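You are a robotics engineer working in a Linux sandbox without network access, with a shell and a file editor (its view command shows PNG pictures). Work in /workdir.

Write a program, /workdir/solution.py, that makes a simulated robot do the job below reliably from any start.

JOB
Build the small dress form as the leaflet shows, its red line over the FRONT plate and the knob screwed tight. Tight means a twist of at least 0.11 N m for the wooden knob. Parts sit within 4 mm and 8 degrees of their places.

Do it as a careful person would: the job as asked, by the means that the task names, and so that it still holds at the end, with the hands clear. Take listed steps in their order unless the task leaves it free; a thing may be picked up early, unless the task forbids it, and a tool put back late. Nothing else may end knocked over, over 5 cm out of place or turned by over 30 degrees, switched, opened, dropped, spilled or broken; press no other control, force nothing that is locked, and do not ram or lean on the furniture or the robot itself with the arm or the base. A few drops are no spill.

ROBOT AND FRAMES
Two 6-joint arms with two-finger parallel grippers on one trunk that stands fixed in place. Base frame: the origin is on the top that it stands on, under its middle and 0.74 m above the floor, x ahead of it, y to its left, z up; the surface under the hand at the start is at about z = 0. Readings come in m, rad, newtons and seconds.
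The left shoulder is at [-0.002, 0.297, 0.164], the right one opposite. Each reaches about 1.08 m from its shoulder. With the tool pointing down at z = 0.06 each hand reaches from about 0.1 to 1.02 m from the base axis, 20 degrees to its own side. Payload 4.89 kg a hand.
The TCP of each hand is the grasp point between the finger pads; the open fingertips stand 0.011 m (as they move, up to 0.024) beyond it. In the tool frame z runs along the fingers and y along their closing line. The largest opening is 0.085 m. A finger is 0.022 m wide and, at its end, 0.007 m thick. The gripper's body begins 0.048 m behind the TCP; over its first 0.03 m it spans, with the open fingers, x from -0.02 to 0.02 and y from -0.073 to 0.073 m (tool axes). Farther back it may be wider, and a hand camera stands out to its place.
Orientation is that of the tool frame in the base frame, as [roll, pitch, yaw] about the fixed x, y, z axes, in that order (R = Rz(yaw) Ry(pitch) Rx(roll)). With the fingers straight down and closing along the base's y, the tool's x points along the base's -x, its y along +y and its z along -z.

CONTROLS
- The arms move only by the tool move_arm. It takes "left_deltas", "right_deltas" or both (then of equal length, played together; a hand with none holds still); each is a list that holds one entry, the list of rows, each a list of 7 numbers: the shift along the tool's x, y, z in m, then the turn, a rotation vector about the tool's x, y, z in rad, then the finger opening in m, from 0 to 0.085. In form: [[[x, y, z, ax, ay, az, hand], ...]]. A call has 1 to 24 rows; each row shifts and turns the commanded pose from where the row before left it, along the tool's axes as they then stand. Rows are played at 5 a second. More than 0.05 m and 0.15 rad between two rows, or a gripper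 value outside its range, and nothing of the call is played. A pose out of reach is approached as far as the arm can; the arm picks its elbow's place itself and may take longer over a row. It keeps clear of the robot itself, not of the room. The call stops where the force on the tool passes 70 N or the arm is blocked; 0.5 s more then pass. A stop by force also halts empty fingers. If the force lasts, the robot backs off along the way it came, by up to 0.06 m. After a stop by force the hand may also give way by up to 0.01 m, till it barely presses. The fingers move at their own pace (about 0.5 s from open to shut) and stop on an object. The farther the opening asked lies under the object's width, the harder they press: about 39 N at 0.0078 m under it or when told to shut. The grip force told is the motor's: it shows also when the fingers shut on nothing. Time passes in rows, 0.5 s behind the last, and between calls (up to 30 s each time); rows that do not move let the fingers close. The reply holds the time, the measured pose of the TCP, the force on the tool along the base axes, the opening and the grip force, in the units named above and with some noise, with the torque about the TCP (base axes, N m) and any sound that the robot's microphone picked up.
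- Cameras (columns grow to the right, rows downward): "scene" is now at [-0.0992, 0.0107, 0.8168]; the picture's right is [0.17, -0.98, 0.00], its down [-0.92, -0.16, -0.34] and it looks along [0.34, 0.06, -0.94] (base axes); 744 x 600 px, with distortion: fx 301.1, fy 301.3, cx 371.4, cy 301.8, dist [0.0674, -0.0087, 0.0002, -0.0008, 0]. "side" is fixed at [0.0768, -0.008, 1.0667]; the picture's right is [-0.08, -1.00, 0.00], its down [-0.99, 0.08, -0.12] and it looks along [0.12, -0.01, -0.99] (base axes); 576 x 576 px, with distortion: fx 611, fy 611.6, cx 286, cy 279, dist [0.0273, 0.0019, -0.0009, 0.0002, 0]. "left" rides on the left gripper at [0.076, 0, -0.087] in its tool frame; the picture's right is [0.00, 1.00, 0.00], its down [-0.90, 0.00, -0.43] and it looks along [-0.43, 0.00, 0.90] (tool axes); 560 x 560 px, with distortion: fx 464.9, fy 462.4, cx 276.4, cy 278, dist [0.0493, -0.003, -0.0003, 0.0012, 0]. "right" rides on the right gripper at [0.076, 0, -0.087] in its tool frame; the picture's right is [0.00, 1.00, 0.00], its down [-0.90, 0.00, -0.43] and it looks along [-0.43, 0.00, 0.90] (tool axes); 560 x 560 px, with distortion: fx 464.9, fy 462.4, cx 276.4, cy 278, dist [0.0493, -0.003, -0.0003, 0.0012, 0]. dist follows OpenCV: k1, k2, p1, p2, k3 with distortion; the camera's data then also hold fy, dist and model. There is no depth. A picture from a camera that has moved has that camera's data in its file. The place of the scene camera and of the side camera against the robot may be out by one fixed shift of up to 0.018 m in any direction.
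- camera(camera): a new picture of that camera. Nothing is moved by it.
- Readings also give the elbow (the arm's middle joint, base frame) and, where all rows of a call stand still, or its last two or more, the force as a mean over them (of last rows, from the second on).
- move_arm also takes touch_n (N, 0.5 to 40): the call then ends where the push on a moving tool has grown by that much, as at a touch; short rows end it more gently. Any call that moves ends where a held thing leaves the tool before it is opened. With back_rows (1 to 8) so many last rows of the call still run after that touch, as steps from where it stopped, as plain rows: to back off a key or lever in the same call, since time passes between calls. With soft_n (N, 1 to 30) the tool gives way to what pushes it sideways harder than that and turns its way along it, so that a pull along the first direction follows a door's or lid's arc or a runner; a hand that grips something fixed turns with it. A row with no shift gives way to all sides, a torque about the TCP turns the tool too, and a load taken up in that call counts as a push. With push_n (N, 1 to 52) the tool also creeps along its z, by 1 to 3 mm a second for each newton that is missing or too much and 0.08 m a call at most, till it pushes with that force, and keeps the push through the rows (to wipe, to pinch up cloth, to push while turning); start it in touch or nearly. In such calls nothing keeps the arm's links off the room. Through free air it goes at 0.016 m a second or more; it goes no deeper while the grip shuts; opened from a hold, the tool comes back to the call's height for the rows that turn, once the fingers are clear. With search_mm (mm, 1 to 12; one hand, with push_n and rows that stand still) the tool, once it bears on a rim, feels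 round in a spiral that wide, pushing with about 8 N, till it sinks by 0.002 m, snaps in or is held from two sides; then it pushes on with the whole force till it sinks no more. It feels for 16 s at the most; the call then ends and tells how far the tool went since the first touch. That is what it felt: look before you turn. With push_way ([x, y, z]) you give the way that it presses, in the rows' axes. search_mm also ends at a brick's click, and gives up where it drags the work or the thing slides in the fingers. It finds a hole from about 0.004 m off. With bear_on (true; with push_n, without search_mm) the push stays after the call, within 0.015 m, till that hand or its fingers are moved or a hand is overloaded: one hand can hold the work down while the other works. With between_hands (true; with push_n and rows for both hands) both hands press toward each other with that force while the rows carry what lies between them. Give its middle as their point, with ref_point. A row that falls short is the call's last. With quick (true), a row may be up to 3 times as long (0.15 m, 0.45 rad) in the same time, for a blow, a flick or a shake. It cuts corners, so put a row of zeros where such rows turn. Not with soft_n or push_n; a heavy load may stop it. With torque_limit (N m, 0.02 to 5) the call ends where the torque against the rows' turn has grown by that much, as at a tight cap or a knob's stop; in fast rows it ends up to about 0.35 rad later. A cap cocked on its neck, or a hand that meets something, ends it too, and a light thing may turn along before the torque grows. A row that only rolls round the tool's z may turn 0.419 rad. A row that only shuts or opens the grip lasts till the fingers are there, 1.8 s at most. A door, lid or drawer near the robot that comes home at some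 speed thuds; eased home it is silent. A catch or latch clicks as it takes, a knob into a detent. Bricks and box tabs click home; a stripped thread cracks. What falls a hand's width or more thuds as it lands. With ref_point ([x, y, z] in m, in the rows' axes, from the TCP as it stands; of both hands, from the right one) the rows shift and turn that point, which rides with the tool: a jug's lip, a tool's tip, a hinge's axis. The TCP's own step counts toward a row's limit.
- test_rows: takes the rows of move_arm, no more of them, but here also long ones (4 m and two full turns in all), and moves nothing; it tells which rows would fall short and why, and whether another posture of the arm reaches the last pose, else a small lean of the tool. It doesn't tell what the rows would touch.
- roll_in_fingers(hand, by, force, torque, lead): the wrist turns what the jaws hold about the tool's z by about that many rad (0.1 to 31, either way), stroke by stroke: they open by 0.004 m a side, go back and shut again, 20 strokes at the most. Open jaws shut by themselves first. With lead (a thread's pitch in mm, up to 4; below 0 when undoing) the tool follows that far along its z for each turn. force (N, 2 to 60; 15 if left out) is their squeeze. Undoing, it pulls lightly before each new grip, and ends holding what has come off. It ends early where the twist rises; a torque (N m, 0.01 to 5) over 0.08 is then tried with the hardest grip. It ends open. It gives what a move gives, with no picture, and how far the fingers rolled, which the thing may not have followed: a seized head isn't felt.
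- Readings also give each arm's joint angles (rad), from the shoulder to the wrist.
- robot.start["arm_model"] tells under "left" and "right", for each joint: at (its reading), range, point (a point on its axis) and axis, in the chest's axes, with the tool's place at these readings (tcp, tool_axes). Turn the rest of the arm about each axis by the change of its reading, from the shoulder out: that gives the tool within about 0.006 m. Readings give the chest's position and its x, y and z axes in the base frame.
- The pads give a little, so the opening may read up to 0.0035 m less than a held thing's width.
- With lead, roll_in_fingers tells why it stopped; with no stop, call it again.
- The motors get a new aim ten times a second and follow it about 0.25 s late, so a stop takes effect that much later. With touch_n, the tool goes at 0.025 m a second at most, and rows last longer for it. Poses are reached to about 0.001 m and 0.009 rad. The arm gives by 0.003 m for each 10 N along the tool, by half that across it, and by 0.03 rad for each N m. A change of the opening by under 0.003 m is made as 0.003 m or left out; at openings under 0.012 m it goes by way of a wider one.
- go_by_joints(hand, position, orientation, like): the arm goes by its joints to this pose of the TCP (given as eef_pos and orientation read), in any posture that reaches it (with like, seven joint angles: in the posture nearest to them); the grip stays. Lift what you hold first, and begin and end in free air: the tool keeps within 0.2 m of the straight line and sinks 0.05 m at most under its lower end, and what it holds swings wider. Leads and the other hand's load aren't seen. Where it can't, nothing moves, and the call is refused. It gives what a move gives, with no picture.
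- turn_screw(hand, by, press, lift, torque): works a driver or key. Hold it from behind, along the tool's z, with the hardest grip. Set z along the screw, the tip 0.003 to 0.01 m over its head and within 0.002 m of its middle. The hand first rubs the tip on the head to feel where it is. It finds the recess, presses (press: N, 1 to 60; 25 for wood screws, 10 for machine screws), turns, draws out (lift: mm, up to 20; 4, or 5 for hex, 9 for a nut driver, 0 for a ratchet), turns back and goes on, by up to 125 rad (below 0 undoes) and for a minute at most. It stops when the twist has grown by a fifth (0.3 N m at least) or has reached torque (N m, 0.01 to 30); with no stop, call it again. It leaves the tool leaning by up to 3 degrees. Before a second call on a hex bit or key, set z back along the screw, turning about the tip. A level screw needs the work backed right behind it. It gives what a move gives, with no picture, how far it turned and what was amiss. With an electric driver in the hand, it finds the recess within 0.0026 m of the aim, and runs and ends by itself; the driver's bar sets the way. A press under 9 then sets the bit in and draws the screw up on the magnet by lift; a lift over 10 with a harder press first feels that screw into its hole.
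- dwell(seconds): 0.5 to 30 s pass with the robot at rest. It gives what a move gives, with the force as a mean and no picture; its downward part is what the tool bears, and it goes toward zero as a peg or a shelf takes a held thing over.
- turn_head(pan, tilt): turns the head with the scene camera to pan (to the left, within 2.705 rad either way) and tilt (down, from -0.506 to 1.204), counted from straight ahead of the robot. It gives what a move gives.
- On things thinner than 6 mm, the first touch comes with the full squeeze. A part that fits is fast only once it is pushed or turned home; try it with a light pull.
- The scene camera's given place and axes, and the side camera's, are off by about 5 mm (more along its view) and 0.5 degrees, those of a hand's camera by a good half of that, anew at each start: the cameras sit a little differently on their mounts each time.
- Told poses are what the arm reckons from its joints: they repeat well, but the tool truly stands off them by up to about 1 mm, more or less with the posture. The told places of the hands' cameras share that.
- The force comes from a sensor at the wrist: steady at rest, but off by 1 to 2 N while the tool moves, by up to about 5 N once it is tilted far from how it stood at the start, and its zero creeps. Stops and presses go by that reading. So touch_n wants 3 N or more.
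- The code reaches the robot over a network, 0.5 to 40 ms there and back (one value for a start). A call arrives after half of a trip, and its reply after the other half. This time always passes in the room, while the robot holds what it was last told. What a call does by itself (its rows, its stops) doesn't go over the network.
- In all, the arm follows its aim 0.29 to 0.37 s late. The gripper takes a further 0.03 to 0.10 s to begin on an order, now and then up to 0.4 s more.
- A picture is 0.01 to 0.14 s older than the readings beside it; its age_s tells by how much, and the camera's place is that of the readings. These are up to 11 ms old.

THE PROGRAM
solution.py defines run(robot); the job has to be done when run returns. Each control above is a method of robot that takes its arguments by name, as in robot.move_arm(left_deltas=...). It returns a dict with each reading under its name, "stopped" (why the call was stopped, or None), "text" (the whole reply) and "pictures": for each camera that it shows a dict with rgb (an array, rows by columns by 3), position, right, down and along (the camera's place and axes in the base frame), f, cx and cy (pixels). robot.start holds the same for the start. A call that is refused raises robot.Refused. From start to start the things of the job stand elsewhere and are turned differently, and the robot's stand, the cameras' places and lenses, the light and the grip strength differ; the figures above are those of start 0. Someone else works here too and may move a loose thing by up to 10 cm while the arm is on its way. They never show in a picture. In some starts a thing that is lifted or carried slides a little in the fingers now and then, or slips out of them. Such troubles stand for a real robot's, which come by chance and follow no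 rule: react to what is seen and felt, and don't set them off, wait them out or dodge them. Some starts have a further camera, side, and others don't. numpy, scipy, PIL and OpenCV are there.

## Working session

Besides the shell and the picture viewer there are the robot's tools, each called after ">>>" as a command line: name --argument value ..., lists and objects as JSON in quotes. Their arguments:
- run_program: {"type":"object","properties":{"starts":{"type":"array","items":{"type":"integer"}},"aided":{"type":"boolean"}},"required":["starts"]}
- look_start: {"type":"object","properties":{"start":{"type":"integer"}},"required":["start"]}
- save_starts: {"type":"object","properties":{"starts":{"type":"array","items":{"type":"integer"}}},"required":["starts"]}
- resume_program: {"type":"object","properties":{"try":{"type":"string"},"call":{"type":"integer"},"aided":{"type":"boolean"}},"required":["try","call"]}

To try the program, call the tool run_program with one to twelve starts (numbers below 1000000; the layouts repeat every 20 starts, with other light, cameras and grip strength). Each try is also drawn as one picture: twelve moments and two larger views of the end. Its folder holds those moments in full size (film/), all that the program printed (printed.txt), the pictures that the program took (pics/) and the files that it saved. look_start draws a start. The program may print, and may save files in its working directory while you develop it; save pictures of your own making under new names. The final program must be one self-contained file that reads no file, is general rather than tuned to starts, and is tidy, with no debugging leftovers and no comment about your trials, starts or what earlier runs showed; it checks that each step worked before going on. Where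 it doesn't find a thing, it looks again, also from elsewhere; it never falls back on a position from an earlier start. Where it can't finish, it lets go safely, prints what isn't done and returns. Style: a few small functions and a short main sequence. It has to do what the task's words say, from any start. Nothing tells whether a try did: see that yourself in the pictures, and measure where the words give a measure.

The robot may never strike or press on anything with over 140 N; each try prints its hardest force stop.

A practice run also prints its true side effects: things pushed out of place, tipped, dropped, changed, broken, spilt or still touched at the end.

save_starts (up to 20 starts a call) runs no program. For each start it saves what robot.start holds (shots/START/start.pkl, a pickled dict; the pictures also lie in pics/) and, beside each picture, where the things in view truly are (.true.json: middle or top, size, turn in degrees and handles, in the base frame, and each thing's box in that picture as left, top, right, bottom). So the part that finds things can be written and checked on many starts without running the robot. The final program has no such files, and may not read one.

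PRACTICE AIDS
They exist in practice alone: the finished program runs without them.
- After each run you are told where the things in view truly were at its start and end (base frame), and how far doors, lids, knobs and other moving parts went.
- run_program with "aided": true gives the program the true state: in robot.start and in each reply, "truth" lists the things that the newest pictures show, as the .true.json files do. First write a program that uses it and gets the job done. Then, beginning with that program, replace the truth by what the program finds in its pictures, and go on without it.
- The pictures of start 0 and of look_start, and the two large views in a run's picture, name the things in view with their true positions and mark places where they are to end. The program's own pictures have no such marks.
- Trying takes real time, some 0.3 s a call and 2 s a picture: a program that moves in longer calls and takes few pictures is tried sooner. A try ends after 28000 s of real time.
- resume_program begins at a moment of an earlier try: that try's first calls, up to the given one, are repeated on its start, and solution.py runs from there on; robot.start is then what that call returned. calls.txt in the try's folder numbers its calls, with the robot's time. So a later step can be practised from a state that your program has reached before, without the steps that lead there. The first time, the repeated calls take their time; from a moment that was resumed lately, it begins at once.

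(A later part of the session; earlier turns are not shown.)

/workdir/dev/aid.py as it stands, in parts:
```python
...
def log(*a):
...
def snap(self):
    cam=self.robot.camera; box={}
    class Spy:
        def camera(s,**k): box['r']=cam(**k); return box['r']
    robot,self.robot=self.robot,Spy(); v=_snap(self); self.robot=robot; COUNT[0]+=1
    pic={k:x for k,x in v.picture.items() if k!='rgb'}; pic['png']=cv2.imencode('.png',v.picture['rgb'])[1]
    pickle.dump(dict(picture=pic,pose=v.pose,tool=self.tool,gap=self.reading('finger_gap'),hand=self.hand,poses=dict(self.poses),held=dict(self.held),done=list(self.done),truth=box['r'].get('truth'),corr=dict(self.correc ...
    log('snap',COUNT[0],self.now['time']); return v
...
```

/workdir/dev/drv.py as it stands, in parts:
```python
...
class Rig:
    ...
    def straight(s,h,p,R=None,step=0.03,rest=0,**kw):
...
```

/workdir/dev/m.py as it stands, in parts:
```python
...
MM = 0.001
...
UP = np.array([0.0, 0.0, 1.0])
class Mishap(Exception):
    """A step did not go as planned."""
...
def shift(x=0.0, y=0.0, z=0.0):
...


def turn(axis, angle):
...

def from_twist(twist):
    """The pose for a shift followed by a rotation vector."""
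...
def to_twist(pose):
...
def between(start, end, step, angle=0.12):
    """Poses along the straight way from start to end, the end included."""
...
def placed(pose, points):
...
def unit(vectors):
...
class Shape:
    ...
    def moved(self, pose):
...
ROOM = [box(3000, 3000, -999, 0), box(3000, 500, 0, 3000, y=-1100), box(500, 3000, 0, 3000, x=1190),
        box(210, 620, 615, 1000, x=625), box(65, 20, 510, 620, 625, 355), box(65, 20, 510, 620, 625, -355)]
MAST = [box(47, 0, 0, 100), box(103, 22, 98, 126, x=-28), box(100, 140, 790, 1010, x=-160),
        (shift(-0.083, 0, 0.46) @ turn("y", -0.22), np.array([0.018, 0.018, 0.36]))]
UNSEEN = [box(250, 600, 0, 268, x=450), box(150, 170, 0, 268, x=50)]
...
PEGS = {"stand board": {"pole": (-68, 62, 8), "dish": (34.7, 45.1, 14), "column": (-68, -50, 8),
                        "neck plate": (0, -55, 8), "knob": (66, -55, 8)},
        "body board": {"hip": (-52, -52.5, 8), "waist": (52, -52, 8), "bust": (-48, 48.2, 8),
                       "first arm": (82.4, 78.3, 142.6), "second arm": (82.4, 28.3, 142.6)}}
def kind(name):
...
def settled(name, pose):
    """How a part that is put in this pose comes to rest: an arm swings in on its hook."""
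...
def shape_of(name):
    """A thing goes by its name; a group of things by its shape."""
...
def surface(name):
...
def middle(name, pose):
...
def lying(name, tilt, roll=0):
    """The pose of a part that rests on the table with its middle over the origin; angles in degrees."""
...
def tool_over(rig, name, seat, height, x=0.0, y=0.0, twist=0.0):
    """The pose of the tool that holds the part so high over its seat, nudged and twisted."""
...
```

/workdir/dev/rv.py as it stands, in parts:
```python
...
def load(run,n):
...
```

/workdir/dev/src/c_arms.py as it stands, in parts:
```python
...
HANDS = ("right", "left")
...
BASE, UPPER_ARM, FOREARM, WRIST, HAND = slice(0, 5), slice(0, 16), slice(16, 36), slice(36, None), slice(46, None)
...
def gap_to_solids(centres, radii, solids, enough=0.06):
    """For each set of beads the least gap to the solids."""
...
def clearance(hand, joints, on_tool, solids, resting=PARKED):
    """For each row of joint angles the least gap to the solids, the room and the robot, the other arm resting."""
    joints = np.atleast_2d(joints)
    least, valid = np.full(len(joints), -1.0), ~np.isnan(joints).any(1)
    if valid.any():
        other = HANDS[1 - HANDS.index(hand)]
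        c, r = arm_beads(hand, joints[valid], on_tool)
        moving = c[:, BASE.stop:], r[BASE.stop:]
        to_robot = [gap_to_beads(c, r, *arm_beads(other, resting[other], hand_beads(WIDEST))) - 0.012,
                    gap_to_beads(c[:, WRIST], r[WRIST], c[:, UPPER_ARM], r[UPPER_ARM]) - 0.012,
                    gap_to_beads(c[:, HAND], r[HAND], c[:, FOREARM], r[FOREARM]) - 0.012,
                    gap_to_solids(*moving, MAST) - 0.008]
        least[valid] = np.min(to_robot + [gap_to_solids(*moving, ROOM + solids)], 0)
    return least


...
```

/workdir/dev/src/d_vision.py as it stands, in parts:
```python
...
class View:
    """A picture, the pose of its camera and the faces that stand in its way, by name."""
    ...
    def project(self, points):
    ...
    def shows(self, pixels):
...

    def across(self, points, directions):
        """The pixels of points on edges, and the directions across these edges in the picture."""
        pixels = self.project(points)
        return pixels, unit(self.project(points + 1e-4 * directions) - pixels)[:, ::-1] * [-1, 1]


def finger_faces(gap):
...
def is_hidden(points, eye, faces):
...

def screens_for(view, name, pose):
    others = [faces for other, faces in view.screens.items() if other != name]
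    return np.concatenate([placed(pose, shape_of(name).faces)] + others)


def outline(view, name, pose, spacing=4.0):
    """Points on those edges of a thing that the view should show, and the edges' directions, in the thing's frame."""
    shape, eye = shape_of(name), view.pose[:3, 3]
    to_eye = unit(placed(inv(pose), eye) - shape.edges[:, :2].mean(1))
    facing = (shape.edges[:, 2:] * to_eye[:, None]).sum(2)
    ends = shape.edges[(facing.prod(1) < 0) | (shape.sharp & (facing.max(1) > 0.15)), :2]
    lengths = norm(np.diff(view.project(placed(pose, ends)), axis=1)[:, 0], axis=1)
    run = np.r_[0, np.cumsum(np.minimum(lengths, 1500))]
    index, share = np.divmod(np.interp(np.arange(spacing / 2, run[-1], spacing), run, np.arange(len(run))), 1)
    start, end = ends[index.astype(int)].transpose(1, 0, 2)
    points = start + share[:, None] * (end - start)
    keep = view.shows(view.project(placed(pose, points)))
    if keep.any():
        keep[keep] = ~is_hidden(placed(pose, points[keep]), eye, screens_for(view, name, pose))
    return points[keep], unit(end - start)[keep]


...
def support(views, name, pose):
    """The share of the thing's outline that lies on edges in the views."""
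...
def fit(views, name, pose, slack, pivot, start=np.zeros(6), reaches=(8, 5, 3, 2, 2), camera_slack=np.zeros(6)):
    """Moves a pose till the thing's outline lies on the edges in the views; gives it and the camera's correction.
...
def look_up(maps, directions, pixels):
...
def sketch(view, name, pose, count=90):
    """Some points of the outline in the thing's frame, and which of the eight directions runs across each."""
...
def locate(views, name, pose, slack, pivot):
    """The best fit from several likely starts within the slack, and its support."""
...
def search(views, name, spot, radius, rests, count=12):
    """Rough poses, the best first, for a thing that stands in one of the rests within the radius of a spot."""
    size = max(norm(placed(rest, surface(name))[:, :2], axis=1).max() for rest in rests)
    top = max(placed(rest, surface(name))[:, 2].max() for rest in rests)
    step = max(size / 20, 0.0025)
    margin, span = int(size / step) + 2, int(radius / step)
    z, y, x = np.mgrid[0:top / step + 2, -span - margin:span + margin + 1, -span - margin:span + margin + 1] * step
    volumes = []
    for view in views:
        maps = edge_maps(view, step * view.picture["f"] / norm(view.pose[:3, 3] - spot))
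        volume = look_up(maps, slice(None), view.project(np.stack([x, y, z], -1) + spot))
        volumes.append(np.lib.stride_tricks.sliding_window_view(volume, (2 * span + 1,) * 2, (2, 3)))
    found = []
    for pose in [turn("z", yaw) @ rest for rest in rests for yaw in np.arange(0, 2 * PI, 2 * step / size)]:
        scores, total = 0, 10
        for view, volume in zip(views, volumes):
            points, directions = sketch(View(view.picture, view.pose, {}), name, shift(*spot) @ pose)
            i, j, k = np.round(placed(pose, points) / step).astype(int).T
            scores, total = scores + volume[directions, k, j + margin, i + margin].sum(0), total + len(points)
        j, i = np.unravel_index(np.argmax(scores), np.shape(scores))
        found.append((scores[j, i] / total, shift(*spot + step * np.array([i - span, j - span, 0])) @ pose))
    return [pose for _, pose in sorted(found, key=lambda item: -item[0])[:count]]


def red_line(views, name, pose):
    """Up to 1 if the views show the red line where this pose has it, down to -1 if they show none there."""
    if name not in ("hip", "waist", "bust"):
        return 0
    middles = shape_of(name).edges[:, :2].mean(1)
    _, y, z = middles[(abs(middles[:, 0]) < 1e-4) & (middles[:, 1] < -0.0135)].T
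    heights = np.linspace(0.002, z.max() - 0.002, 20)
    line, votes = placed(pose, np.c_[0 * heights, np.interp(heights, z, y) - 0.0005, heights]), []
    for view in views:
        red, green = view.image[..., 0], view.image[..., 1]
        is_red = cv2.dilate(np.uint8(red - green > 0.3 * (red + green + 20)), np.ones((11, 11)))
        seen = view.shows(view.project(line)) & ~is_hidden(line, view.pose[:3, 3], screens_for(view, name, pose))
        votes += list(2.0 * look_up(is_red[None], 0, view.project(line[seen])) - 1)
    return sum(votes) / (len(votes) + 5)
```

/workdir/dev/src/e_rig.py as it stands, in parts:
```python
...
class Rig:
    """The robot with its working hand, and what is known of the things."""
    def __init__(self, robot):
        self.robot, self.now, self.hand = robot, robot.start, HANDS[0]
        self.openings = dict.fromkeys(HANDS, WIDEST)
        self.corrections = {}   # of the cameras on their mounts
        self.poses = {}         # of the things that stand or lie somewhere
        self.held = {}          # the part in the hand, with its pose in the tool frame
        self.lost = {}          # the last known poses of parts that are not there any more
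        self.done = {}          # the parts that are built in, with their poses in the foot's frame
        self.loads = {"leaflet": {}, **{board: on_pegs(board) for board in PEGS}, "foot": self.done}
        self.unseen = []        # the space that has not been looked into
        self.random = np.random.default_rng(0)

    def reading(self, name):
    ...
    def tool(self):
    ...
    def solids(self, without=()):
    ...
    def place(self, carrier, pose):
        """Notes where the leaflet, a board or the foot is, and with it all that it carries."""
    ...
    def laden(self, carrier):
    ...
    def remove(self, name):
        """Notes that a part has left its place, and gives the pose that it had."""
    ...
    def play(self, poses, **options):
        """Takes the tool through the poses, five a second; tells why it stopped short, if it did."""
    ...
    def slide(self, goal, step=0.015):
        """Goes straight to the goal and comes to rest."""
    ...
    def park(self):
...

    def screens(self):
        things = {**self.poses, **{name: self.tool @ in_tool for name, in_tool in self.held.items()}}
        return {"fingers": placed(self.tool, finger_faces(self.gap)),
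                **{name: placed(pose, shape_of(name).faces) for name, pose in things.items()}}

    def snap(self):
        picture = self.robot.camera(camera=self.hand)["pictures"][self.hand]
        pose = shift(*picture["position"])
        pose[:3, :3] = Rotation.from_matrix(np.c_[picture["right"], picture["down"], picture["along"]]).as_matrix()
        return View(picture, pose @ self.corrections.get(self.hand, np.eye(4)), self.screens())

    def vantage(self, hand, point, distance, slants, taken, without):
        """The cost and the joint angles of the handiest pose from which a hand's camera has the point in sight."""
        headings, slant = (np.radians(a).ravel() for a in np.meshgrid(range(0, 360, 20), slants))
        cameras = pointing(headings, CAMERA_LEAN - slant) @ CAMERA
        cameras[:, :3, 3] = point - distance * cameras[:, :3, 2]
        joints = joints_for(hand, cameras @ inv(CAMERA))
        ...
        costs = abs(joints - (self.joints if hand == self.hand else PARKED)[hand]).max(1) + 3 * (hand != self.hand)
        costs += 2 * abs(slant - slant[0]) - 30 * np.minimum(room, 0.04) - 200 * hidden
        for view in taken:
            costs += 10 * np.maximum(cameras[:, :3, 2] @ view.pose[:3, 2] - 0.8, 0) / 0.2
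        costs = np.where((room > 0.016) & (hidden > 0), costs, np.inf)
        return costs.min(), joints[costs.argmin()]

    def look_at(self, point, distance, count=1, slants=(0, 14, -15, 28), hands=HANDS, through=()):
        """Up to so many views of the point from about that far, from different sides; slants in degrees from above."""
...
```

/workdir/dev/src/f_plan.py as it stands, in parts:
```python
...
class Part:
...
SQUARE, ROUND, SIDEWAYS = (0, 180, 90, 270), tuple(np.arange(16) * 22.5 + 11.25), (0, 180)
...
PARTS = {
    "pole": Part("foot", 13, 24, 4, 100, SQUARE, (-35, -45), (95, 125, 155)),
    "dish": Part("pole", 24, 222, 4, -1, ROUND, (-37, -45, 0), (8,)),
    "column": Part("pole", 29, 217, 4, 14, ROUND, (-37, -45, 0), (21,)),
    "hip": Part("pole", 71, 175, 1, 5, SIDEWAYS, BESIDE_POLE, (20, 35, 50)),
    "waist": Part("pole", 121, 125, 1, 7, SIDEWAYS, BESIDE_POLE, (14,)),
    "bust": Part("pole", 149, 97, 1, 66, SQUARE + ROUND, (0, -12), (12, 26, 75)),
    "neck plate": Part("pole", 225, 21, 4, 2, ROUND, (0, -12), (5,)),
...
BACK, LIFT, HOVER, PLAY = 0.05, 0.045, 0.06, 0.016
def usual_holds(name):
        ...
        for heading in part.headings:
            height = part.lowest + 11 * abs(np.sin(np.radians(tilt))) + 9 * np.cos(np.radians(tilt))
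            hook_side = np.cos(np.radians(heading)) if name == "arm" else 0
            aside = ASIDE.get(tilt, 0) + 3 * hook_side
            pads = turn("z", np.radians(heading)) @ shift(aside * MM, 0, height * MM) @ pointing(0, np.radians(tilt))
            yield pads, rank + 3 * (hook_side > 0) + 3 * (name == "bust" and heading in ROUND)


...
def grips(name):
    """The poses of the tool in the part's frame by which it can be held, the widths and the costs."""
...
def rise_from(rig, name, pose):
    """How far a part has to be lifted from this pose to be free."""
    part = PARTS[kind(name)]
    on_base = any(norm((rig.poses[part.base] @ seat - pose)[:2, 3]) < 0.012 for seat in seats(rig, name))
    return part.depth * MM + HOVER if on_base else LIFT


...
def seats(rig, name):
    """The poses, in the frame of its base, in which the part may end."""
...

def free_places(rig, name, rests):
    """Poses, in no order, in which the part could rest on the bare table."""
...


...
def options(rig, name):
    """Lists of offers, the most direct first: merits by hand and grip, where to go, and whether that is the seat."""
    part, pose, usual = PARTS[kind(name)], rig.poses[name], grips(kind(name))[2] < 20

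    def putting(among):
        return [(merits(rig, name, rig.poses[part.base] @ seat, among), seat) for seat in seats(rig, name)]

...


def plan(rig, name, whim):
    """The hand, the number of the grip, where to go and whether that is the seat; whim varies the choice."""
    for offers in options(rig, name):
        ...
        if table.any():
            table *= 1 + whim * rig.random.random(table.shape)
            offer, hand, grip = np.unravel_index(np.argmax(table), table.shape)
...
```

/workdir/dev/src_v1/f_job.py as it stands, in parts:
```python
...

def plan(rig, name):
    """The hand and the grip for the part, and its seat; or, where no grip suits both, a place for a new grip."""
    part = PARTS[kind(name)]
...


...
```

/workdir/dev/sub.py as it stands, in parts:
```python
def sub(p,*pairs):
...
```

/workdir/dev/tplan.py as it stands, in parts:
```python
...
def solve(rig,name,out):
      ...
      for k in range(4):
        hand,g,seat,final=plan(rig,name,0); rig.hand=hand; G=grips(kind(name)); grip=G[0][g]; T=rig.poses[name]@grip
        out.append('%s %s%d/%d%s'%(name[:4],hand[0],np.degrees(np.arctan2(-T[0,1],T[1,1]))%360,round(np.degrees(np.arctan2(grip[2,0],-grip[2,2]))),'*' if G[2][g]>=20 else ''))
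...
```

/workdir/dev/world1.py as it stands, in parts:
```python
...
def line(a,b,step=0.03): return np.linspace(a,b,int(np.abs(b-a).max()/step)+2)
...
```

```bash
cd /workdir/dev; cp -r src src_v2; cat > z.py <<'E'
from sub import sub
sub('src/c_arms.py',
("r[UPPER_ARM]) - 0.012,","r[UPPER_ARM]) - 0.028,"))

sub('src/d_vision.py',
('''def screens_for(view, name, pose):
    others = [faces for other, faces in view.screens.items() if other != name]
    return np.concatenate([placed(pose, shape_of(name).faces)] + others)
''','''def in_sight(view, name, pose, points):
    """Which of these points on a thing, given in its frame, the view should show."""
    points, others = placed(pose, points), [faces for other, faces in view.screens.items() if other != name]
    seen = view.shows(view.project(points))
    if seen.any():
        screens = np.concatenate([placed(pose, shape_of(name).faces)] + others)
        seen[seen] = ~is_hidden(points[seen], view.pose[:3, 3], screens)
    return seen
'''),
('''    keep = view.shows(view.project(placed(pose, points)))
    if keep.any():
        keep[keep] = ~is_hidden(placed(pose, points[keep]), eye, screens_for(view, name, pose))
    return''','''    keep = in_sight(view, name, pose, points)
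    return'''),
('''    shape, eye = shape_of(name), view.pose[:3, 3]
    to_eye = unit(placed(inv(pose), eye) - shape.edges[:, :2].mean(1))
''','''    shape = shape_of(name)
    to_eye = unit(view.eye_in(pose) - shape.edges[:, :2].mean(1))
'''),
('''    def across(self, points, directions):''','''    def eye_in(self, pose):
        return placed(inv(pose), self.pose[:3, 3])

    def only(self, *names):
        """The same view with none but the named screens."""
        return View(self.picture, self.pose, {name: self.screens[name] for name in names})

    def across(self, points, directions):'''),
("sketch(View(view.picture, view.pose, {}), name,","sketch(view.only(), name,"),
('''    line, votes = placed(pose, np.c_[0 * heights, np.interp(heights, z, y) - 0.0005, heights]), []
    for view in views:
        red, green = view.image[..., 0], view.image[..., 1]
        is_red = cv2.dilate(np.uint8(red - green > 0.3 * (red + green + 20)), np.ones((11, 11)))
        seen = view.shows(view.project(line)) & ~is_hidden(line, view.pose[:3, 3], screens_for(view, name, pose))
        votes += list(2.0 * look_up(is_red[None], 0, view.project(line[seen])) - 1)
    return sum(votes) / (len(votes) + 5)
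''','''    line, votes = np.c_[0 * heights, np.interp(heights, z, y) - 0.0005, heights], []
    for view in views:
        red, green = view.image[..., 0], view.image[..., 1]
        is_red = cv2.dilate(np.uint8(red - green > 0.3 * (red + green + 20)), np.ones((11, 11)))
        seen = in_sight(view, name, pose, line) & (unit(view.eye_in(pose) - line)[:, 1] < -0.3)
        votes += list(2.0 * look_up(is_red[None], 0, view.project(placed(pose, line[seen]))) - 1)
    return sum(votes) / (len(votes) + 5)


def has_its_colour(views, name, pose):
    """Whether the views show the part's stuff in this pose: yellow brass, dark wood or pale cloth."""
    faces, colours = shape_of(name).faces, []
    normals = np.cross(faces[:, 1] - faces[:, 0], faces[:, 2] - faces[:, 0])
    for view in views:
        areas = (normals @ view.eye_in(pose)).clip(0).cumsum()
        points = faces[np.searchsorted(areas, np.linspace(0, areas[-1], 150))].mean(1)
        pixels = view.project(placed(pose, points[in_sight(view, name, pose, points)]))
        colours.append(look_up(view.image.transpose(2, 0, 1), slice(None), pixels))
    red, green, blue = np.concatenate(colours, 1) + 8
    brass, wood = blue < 0.66 * green, (green < 90) & (red > 1.17 * green)
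    right = brass if name in ("pole", "dish", "neck plate") else wood if name in ("column", "knob") else ~brass & ~wood
    return right.sum() > 0.15 * len(right)
'''))

sub('src/e_rig.py',
('''        self.random = np.random.default_rng(0)
''','''        self.is_tight = False   # the knob
        self.whim, self.random = 0, np.random.default_rng(0)    # after a mishap the choices are varied
'''),
('''    def screens(self):
        things = {**self.poses, **{name: self.tool @ in_tool for name, in_tool in self.held.items()}}
        return {"fingers": placed(self.tool, finger_faces(self.gap)),
''','''    def screens(self, tool):
        things = {**self.poses, **{name: tool @ in_tool for name, in_tool in self.held.items()}}
        return {"fingers": placed(tool, finger_faces(self.gap)),
'''),
("np.eye(4)), self.screens())","np.eye(4)), self.screens(self.tool))"),
('''- 200 * hidden
''','''- 200 * hidden
        costs += self.whim * self.random.random(len(costs))
'''))

sub('src/f_plan.py',
('''    "bust": Part("pole", 149, 97, 1, 66, SQUARE + ROUND, (0, -12), (12, 26, 75)),''','''    "bust": Part("pole", 149, 97, 1, 62, SQUARE + ROUND, (0, -12), (12, 26, 75)),'''),
('''            height = part.lowest + 11 * abs(np.sin(np.radians(tilt))) + 9 * np.cos(np.radians(tilt))
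''','''            on_shoulders = name == "bust" and heading not in SIDEWAYS
            height = part.lowest + 4 * on_shoulders + 11 * abs(np.sin(np.radians(tilt))) + 9 * np.cos(np.radians(tilt))
'''),
('''3 * (name == "bust" and heading in ROUND)''','''5 * on_shoulders'''),
('''    part = PARTS[kind(name)]
    on_base = any(norm((rig.poses[part.base] @ seat - pose)[:2, 3]) < 0.012 for seat in seats(rig, name))
    return part.depth * MM + HOVER if on_base else LIFT
''','''    return LIFT if seat_under(rig, name, pose, 0.012) is None else PARTS[kind(name)].depth * MM + HOVER
'''),
('''def free_places(''','''def base_of(rig, name):
    return rig.poses[PARTS[kind(name)].base]


def seat_under(rig, name, pose, within):
    """The seat that lies under this pose and is turned most like it, if there is one."""
    near = [seat for seat in seats(rig, name) if norm((base_of(rig, name) @ seat - pose)[:2, 3]) < within]
    return min(near, key=lambda seat: norm((base_of(rig, name) @ seat - pose)[:3, :3]), default=None)


def free_places('''),
('''    part, pose, usual = PARTS[kind(name)], rig.poses[name], grips(kind(name))[2] < 20
''','''    pose, usual = rig.poses[name], grips(kind(name))[2] < 20
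'''),
("rig.poses[part.base] @ seat, among)","base_of(rig, name) @ seat, among)"),
('''def plan(rig, name, whim):
    """The hand, the number of the grip, where to go and whether that is the seat; whim varies the choice."""''',
'''def plan(rig, name):
    """The hand, the number of the grip, where to go and whether that is the seat."""'''),
("1 + whim * rig","1 + rig.whim * rig"))
sub('tplan.py',("plan(rig,name,0)","plan(rig,name)"))
E
python z.py
cat > src/g_find.py <<'E'

# ---------------------------------------------------------------------------------------------- finding the things

SEEN = 0.55                 # the least support of a thing that is really there
UPRIGHT = np.array([4 * MM, 4 * MM, 0, 0, 0, 0.04])
ON_TABLE = np.array([4 * MM, 4 * MM, 0.5 * MM, 0.004, 0.004, 0.04])
LOOSE = np.array([4 * MM, 4 * MM, 4 * MM, 0.15, 0.15, 0.15])
SPINNING = np.array([0.5 * MM, 0.5 * MM, 0.5 * MM, 0.005, 0.005, 0.25])
IN_HAND = np.array([2.5 * MM, 1 * MM, 2.5 * MM, 0.01, 0.06, 0.015])
WOBBLE = np.array([1.5 * MM, 1.5 * MM, 0.6 * MM, 0.015, 0.015, 0.025])
SEATED = np.array([3 * MM, 3 * MM, 3 * MM, 0.02, 0.02, 0.04])
OVERVIEW = [np.array([0.25, y, 0]) for y in (-0.25, 0, 0.25)]
REGIONS = [np.array([x, y, 0]) for x in (0.15, 0.4) for y in (0, 0.28, -0.28)]
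SPOTS = [np.array([x, y, 0]) for x in (0.08, 0.26, 0.44, 0.6) for y in np.arange(-0.45, 0.46, 0.18)]


def relocate(rig, views, name, slack, least=SEEN):
    """Corrects the known pose of a part from the views; tells whether it is there."""
    pose, score = locate(views, name, rig.poses[name], slack, shift(*middle(name, rig.poses[name])))
    log("relocate", name, to_twist(inv(rig.poses[name]) @ pose) * 1000, score, has_its_colour(views, name, pose))
    if score < least or not has_its_colour(views, name, pose):
        return False
    rig.poses[name] = pose
    return True


def best_of(views, name, poses, slack, is_possible=lambda pose: True):
    """The one of these rough poses that fits best, corrected, and its score."""
    fits = [fit(views, name, pose, slack, shift(*middle(name, pose)), reaches=(14, 9, 6, 4, 2.5, 2))[0] for pose in poses]
    scores = [is_possible(pose) * (support(views, name, pose) + 0.15 * red_line(views, name, pose)) for pose in fits]
    return max(zip(fits, scores), key=lambda found: found[1], default=(None, 0))


def could_lie(rig, name, pose, leeway=0.0):
    """Whether a part in this pose would be neither in the air nor inside of something."""
    points = placed(pose, surface(name))
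    gaps = gap_to_solids(points[:, None], np.zeros(1), rig.solids(without=[name]) + MAST + ROOM)
    is_borne = points[:, 2].min() < 0.03 or seat_under(rig, name, pose, 0.012) is not None
    return is_borne and gaps.min() < 0.006 + leeway and (gaps < -0.002 - leeway).mean() < 0.12


def inspect(rig, name):
    """Looks closely at a part that is known only roughly; tells whether it is there."""
    views = rig.look_at(middle(name, rig.poses[name]), 0.18, 3, (28, 14, 42, -25), through=[name])
    centre = shift(*middle(name, np.eye(4)))
    turned_over = [rig.poses[name] @ centre @ turn("z", spin) @ turn("x", flip) @ inv(centre)
                   for spin in (0, PI) for flip in (0, PI)]
    fits = [locate(views, name, pose, LOOSE, shift(*middle(name, pose)))[0] for pose in turned_over]
    fits = [locate(views, name, pose, SPINNING, pose)[0] for pose in fits]
    pose, score = best_of(views, name, fits, LOOSE, lambda pose: could_lie(rig, name, pose))
    log("inspect", name, to_twist(pose) * 1000, score, has_its_colour(views, name, pose))
    if score < SEEN or not has_its_colour(views, name, pose):
        return False
    rig.poses[name] = pose
    return True


def guesses(rig, name):
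    """Rough poses of a lost part: caught on top of its base, or on the table, from where it was last known outward."""
    seat, last = seat_under(rig, name, rig.lost[name], 0.03), middle(name, rig.lost[name]) * [1, 1, 0]
    if seat is not None:
        yield base_of(rig, name) @ seat @ shift(z=max(PARTS[kind(name)].depth - 11, 7) * MM)
    rests = [lying(name, tilt, roll) for tilt in range(0, 360, 30) for roll in (0, 90)]
    for spot in [last] + sorted(SPOTS, key=lambda other: norm(other - last)):
        try:
            views = rig.look_at(spot + 0.03 * UP, 0.3, 2, (14, 0, -15, 28), through=rig.poses)
        except Mishap:
            continue
        poses = [pose for pose in search(views, name, spot + 0.004 * UP, 0.11, rests, 60)
                 if could_lie(rig, name, pose, 0.004) and has_its_colour(views, name, pose)]
        pose, score = best_of(views, name, poses[:16], LOOSE, lambda pose: could_lie(rig, name, pose, 0.002))
        log("hunt", name, spot, len(poses), score, pose if pose is None else to_twist(pose) * 1000)
        if score > SEEN - 0.1:
            yield pose


def hunt(rig, name):
    for rig.poses[name] in guesses(rig, name):
        if inspect(rig, name):
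            del rig.lost[name]
            return
        del rig.poses[name]
    raise Mishap("it is nowhere to be seen")


def is_there(rig, name):
    """Looks at a part where it is thought to be, and if need be again from other sides."""
    if rig.poses[name][2, 2] < 0.99:
        return inspect(rig, name)
    point = middle(name, rig.poses[name])
    return (relocate(rig, rig.look_at(point, 0.18, through=[name]), name, ON_TABLE)
            or relocate(rig, rig.look_at(point, 0.2, 2, (28, 14, 42), through=[name]), name, ON_TABLE))


def seek(rig, views, carrier, spots, least):
    """Finds the leaflet, a board or the foot near one of the spots; tells whether it is there."""
    views, shape, found = [view.only("fingers") for view in views], rig.laden(carrier), []
    for spot in spots:
        found.append(best_of(views, shape, search(views, shape, spot, 0.15, [np.eye(4)], 4), 3 * UPRIGHT))
        if found[-1][1] > 0.78:
            break
    pose, score = max(found, key=lambda item: item[1])
    log("seek", carrier, to_twist(pose) * 1000, np.array([item[1] for item in found]))
    if score > least:
        rig.place(carrier, pose)
    return score > least


def calibrate(rig, hand):
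    """Finds how the hand's camera sits on its mount, from views of the foot from several sides."""
    foot = rig.poses["foot"]
    views = rig.look_at(placed(foot, 0.03 * UP), 0.16, 4, (28, 0, 14, -15, 40), [hand], ["foot"])
    rig.poses["foot"], rig.corrections[hand] = fit(views, "foot", foot, UPRIGHT, foot, reaches=(20, 14, 10, 7, 5, 3, 2),
                                                   camera_slack=[3 * MM] * 3 + [0.006] * 3)
    log("calibrate", hand, len(views), to_twist(rig.corrections[hand]) * 1000, to_twist(rig.poses["foot"]) * 1000)


def look_over(rig, carrier):
    """Looks more closely at a board or the foot, and searches for the parts that are missing on it."""
    shape, pose = rig.laden(carrier), rig.poses[carrier]
    views = rig.look_at(middle(carrier, pose), 0.3, 2, (14, 0, 28, -15), through=rig.poses)
    fits = [locate([view.only("fingers") for view in views], shape, pose @ turn("z", k * PI / 2), UPRIGHT, pose)
            for k in range(4 if carrier == "foot" else 1)]
    log("look over", carrier, np.array([f[1] for f in fits]), to_twist(inv(pose) @ fits[0][0]) * 1000)
    rig.place(carrier, max(fits, key=lambda item: item[1])[0])
    for name in PEGS.get(carrier, ()):
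        if name in rig.loads[carrier] and not (relocate(rig, views, name, ON_TABLE / 3, 0.65) or is_there(rig, name)):
            rig.lost[name] = rig.remove(name)
            hunt(rig, name)


def survey(rig):
    """Finds everything on the table, first from high up and then from nearer."""
    views, missing = [], list(rig.loads)
    for slants, least in (((0, 14, -15), SEEN + 0.1), ((28, 14), SEEN)):
        views += [view for spot in OVERVIEW for view in rig.look_at(spot, 0.52, 1, slants, through=rig.poses)]
        missing = [carrier for carrier in missing if not seek(rig, views, carrier, REGIONS, least)]
        if not missing:
            break
    else:
        raise Mishap(f"the {missing[0]} is nowhere to be seen")
    rig.unseen = []
    for hand in sorted(HANDS, key=lambda hand: hand != rig.hand):
        calibrate(rig, hand)
    for carrier in ("foot", *PEGS):
        look_over(rig, carrier)


def follow(rig, carrier):
    """Looks from high up whether a board or the foot has been moved, and if so finds it again."""
    pose = rig.poses[carrier]
    views = rig.look_at(pose[:3, 3], 0.45, 2, through=rig.poses)
    score = locate([view.only("fingers") for view in views], rig.laden(carrier), pose, UPRIGHT / 2, pose)[1]
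    log("follow", carrier, score)
    if seek(rig, views, carrier, [pose[:3, 3]], max(score + 0.1, SEEN)):
        look_over(rig, carrier)


def find(rig, name):
    """Makes sure where a part is, even if it has fallen or been moved."""
    if name in rig.poses and not is_there(rig, name):
        boards = [board for board in PEGS if name in rig.loads[board]]
        for board in boards:
            follow(rig, board)
        if not (boards and is_there(rig, name)):
            rig.lost[name] = rig.remove(name)
    if name in rig.lost:
        hunt(rig, name)


def clear_the_view(rig):
    """Raises each hand over everything on the table, draws it out from under the shelf and parks it."""
    rig.unseen = UNSEEN
    for rig.hand in sorted(HANDS, key=lambda hand: rig.now[f"{hand}_eef_pos"][0]):
        for x in (0.58, 0.33):
            rig.slide(shift(min(x - rig.tool[0, 3], 0), 0, max(0.295 - rig.tool[2, 3], 0)) @ rig.tool, 0.02)
        rig.park()


def nominal(rig, name):
    """Where the foot or a built-in part is if the pole stands straight."""
    return rig.poses["foot"] @ rig.done.get(name, np.eye(4))


def locate_base(rig, views, name):
    """Corrects the pose of what a part goes onto, and of all that is built with it, unless it is out of sight."""
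    if sum(len(outline(view, name, rig.poses[name])[0]) for view in views) < 30:
        log("base out of sight")
        return
    slack = ON_TABLE / 2 if name == "foot" else WOBBLE
    pose, score = locate(views, name, nominal(rig, name), slack, rig.poses["foot"] @ shift(z=0.025))
    log("base", name, to_twist(inv(nominal(rig, name)) @ pose) * 1000, score)
    if score < SEEN - 0.1:
        raise Mishap(f"the {name} is not where it was")
    change = pose @ inv(rig.poses[name])
    for other in {name, *rig.done}:
        rig.poses[other] = change @ rig.poses[other]


def locate_in_hand(rig, view, name):
    pose, score = locate([view], name, rig.tool @ rig.held[name], IN_HAND, rig.tool @ shift(z=0.012))
    if score < SEEN + 0.15:
        pose, score = locate([view], name, pose, 3 * IN_HAND, rig.tool @ shift(z=0.012))
    if kind(name) == "arm":
        pose, score = locate([view], name, pose, SPINNING / 2, pose)
    log("in hand", name, to_twist(inv(rig.tool @ rig.held[name]) @ pose) * 1000, score)
    if score > SEEN - 0.1:
        rig.held[name] = inv(rig.tool) @ pose
        view.screens[name] = placed(pose, shape_of(name).faces)


def is_seated(rig, name, pose):
    """Looks from two sides whether the part sits in this pose, and notes where it is, or that it is lost."""
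    rig.poses[name] = pose
    rig.lost.pop(name, None)
    views = rig.look_at(middle(name, pose), 0.18, 2, (42, 28, 55), through=[name, "pole"])
    if not relocate(rig, views, name, SEATED):
        return False
    miss, backward = to_twist(inv(pose) @ rig.poses[name]), rig.poses[name] @ turn("z", PI)
    log("seated", name, miss * 1000, red_line(views, name, rig.poses[name]), red_line(views, name, backward))
    if red_line(views, name, backward) > red_line(views, name, rig.poses[name]) + 0.6:
        rig.poses[name] = backward
        return False
    return norm(miss[:2]) < 0.01 and abs(miss[2]) < 0.003 and norm(miss[3:5]) < 0.1
E
cat > res.py <<'E'
# res.py RUN N : prints a snippet that restores the rig as at view N
import sys,glob,pickle,numpy as np
r,_,s=sys.argv[1].partition('.')
d=pickle.load(open(glob.glob(f'../runs/{int(r):03d}_start{s or "*"}')[0]+'/v%03d.pkl'%int(sys.argv[2]),'rb'))
L=lambda D:'{'+','.join('%r:np.array(%r)'%(k,np.round(v,7).tolist()) for k,v in D.items())+'}'
P=d['poses']
done=d['done'] if isinstance(d['done'],dict) else None
print(f'''
def restore(robot):
    rig=Rig(robot); rig.hand={d['hand']!r}; rig.poses={L(P)}; rig.held={L(d['held'])}; rig.corrections={L(d['corr'])}
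    rig.lost={L(d.get('lost',{}))}
    rig.openings[rig.hand]=max({min(float(d['gap']),.085)}-0.012*bool(rig.held),0)
    if rig.openings[rig.hand]>0.083: rig.openings[rig.hand]=0.085
    for n in {list(d['done'])!r}:
        seat=seat_under(rig,n,rig.poses[n],0.02)
        rig.done[n]=shift(*seat[:3,3]) if n=='pole' else rig.done[PARTS[kind(n)].base]@settled(n,seat)
    for b in PEGS:
        for n in list(rig.loads[b]):
            if n not in rig.poses or norm((rig.poses[b]@rig.loads[b][n]-rig.poses[n])[:3,3])>0.006: del rig.loads[b][n]
    rig.is_tight='knob' in rig.done
    COUNT[0]={int(sys.argv[2])}
    return rig
''')
E
sed -i 's/done=list(self.done),/done=list(self.done),lost=dict(self.lost),/' aid.py
cat > e7.py <<'E'
def run(robot):
    rig=restore(robot); name='hip'; seat=seats(rig,name)[0]; v=rig.snap(); locate_in_hand(rig,v,name); locate_base(rig,[v],'pole')
    held=rig.held[name].copy()
    def wrench(): return np.r_[rig.reading('force'),rig.reading('moment')*10]
    for err,opts in ((0.04,dict(touch_n=12)),(0.04,dict(touch_n=12,soft_n=2)),(-0.04,dict(touch_n=12,soft_n=2)),(0.07,dict(touch_n=12,soft_n=2)),(-0.04,dict(touch_n=12))):
        rig.held[name]=held@shift(z=.005)@from_twist(np.r_[0,0,0,inv(held)[:3,1]*err])@shift(z=-.005)
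        rig.slide(tool_over(rig,name,seat,0.18)); w0=wrench(); log('--',err,opts,w0); way=[rig.tool]
        for h in (0.157,0.11,0.05):
            try: s=rig.play(between(rig.tool,tool_over(rig,name,seat,h),0.004,0.02),**opts)
            except robot.Refused as e: log('REFUSED',e); break
            rig.now=robot.dwell(seconds=0.5)
            log(h,s and s[:60],to_twist(inv(base_of(rig,name)@seat)@rig.tool@held)*1000,wrench()-w0); way.append(rig.tool)
            if s: break
        for T in way[::-1][1:]: rig.play(between(rig.tool,T,0.006,0.02),touch_n=15)
        v=rig.snap(); rig.held[name]=held; locate_in_hand(rig,v,name); locate_base(rig,[v],'pole'); held=rig.held[name].copy()
E
python res.py 14.8 42 > r.py; ./mk.sh r.py e7.py
```

```text
(no output)
```

>>> resume_program --try "014_start8" --call 158 --aided true

```text
start 8: the program ran to its end; ended at 479 s after 41 calls; force stops 0; side effects: form hips is still touched; picture: runs/017_start8/film.png
truly, at the start (base frame, m): iron foot middle [0.146, -0.027, 0.019], turned -79.0 degrees; square pole middle [0.179, 0.298, 0.131], turned -94.0 degrees; pin dish middle [0.154, 0.196, 0.021], turned -94.0 degrees; wooden column middle [0.067, 0.306, 0.029], turned -94.0 degrees; hip piece middle [0.106, -0.187, 0.033], turned -97.0 degrees; waist piece middle [0.092, -0.29, 0.022], turned -99.0 degrees; bust piece middle [0.199, -0.202, 0.046], turned -97.0 degrees; neck plate middle [0.057, 0.238, 0.013], turned -94.0 degrees; arm middle [0.17, -0.324, 0.083], turned -97.0 degrees; arm middle [0.22, -0.329, 0.083], turned -97.0 degrees; wooden knob middle [0.052, 0.173, 0.022], turned -94.0 degrees; dress form leaflet middle [0.396, -0.032, 0.133], turned -103.0 degrees; body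 parts board middle [0.15, -0.245, 0.067], turned -97.0 degrees
truly, at the end (base frame, m): iron foot middle [0.146, -0.027, 0.019], turned -79.0 degrees; square pole middle [0.145, -0.021, 0.16], turned -81.0 degrees; pin dish middle [0.145, -0.021, 0.044], turned -171.0 degrees; wooden column middle [0.145, -0.021, 0.063], turned 9.0 degrees; hip piece middle [0.146, -0.019, 0.289], turned -81.0 degrees; waist piece middle [0.093, -0.29, 0.022], turned -99.0 degrees; bust piece middle [0.199, -0.202, 0.046], turned -97.0 degrees; neck plate middle [0.057, 0.238, 0.013], turned -94.0 degrees; arm middle [0.17, -0.324, 0.083], turned -97.0 degrees; arm middle [0.22, -0.33, 0.083], turned -97.0 degrees; wooden knob middle [0.052, 0.173, 0.022], turned -94.0 degrees; dress form leaflet middle [0.396, -0.032, 0.133], turned -103.0 degrees; body parts board middle [0.15, -0.245, 0.067], turned -97.0 degrees; stand parts board middle [0.112, 0.234, 0.017], turned -94.0 degrees
```

```bash
cd /workdir/runs; grep -v "^stopped" 017_start8/log.txt | cut -c1-220
```

```text
snap 43 413.100
in hand hip [-0.562 -0.098 -0.05  -0.259  0.577  3.169] 0.853
base pole [-0.3 -2.1  0.  -3.1 -5.9 -2.9] 0.889
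-- 0.040 {'touch_n': 12} [-2.  -2.5 -0.5  2.8 -2.4 -1.5]
0.157 None [  0.6  -0.2 156.9  -2.9  47.1  -2.8] [-0.5  0.7 -0.2 -0.7 -0.2 -0.4]
0.110 None [  1.1   0.5 111.3  -1.7  28.1   6.9] [-0.4 -1.2  4.9 -3.  -1.1 -0.3]
0.050 None [-0.5  0.1 50.4  4.9 31.   0. ] [ 0.4 -3.   6.2 -4.5 -0.7  0.1]
snap 44 434.400
in hand hip [  0.5   0.1  -0.   -0.8 -15.9   1.9] 0.845
base pole [-0.4 -1.8  0.  -2.6 -8.1 -2.1] 0.886
-- 0.040 {'touch_n': 12, 'soft_n': 2} [-2.5 -2.  -1.3  2.7 -2.7 -2.1]
0.157 None [  0.   -0.4 157.   -2.5  36.5  -0.8] [-0.4 -0.4  0.7 -0.1 -0.6 -0.2]
0.110 None [  0.9   0.3 110.2   8.6  38.3  -1.5] [ 0.2 -0.8  1.   0.1  0.1  0.3]
0.050 None [-1.2  0.1 50.  -1.7 40.5 -0.4] [ 0.1 -0.2  0.8 -0.6  0.1  0.2]
snap 45 455.800
in hand hip [-0.425  0.103  0.086 -0.541 -0.899  1.504] 0.829
base pole [ -0.6  -1.9   0.   -4.6 -10.2  -2.3] 0.882
-- -0.040 {'touch_n': 12, 'soft_n': 2} [-1.6 -1.6 -1.4  2.6 -1.7 -1.1]
0.157 stopped in row 6 (left hand): the force on the tool changed  [ -0.2  -0.  163.8   0.4 -33.3   0.6] [-0.6  0.   0.4 -0.5 -0.8 -0.6]
snap 46 462.100
in hand hip [  1.4  -0.4   0.4   1.  -10.7  -0.8] 0.900
base pole [-0.3 -2.1  0.  -6.1 -6.3 -2.5] 0.892
-- 0.070 {'touch_n': 12, 'soft_n': 2} [-2.4 -2.4 -1.   2.8 -2.5 -2.2]
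0.157 None [ -0.1   0.3 157.5   0.8  69.2  -0.1] [ 0.3 -0.3  0.4  0.2  0.1  0.4]
0.110 stopped in row 7 (left hand): the force on the tool changed  [  1.9   0.2 144.2   0.6  58.2  -0.2] [ 0.4 -0.8 -0.5 -3.2 -0.2  0.5]
snap 47 472.700
in hand hip [-0.7 -0.1 -0.2 -0.1  8.5  1.7] 0.832
base pole [ -1.1  -2.4  -0.   -2.8 -20.8  -2.9] 0.888
-- -0.040 {'touch_n': 12} [-2.1 -2.2 -0.8  2.8 -2.6 -1.5]
0.157 stopped in row 6 (left hand): the force on the tool changed  [ -0.2   0.4 168.   -1.  -37.9  -3.8] [-0.1  0.1 -1.3  0.5  0.1 -0.1]
snap 48 478.900
in hand hip [  1.1   0.7  -1.2  -8.7 -55.6  -5.7] 0.875
base pole [ -1.3  -2.4  -0.   -4.8 -22.7  -2.5] 0.892
```

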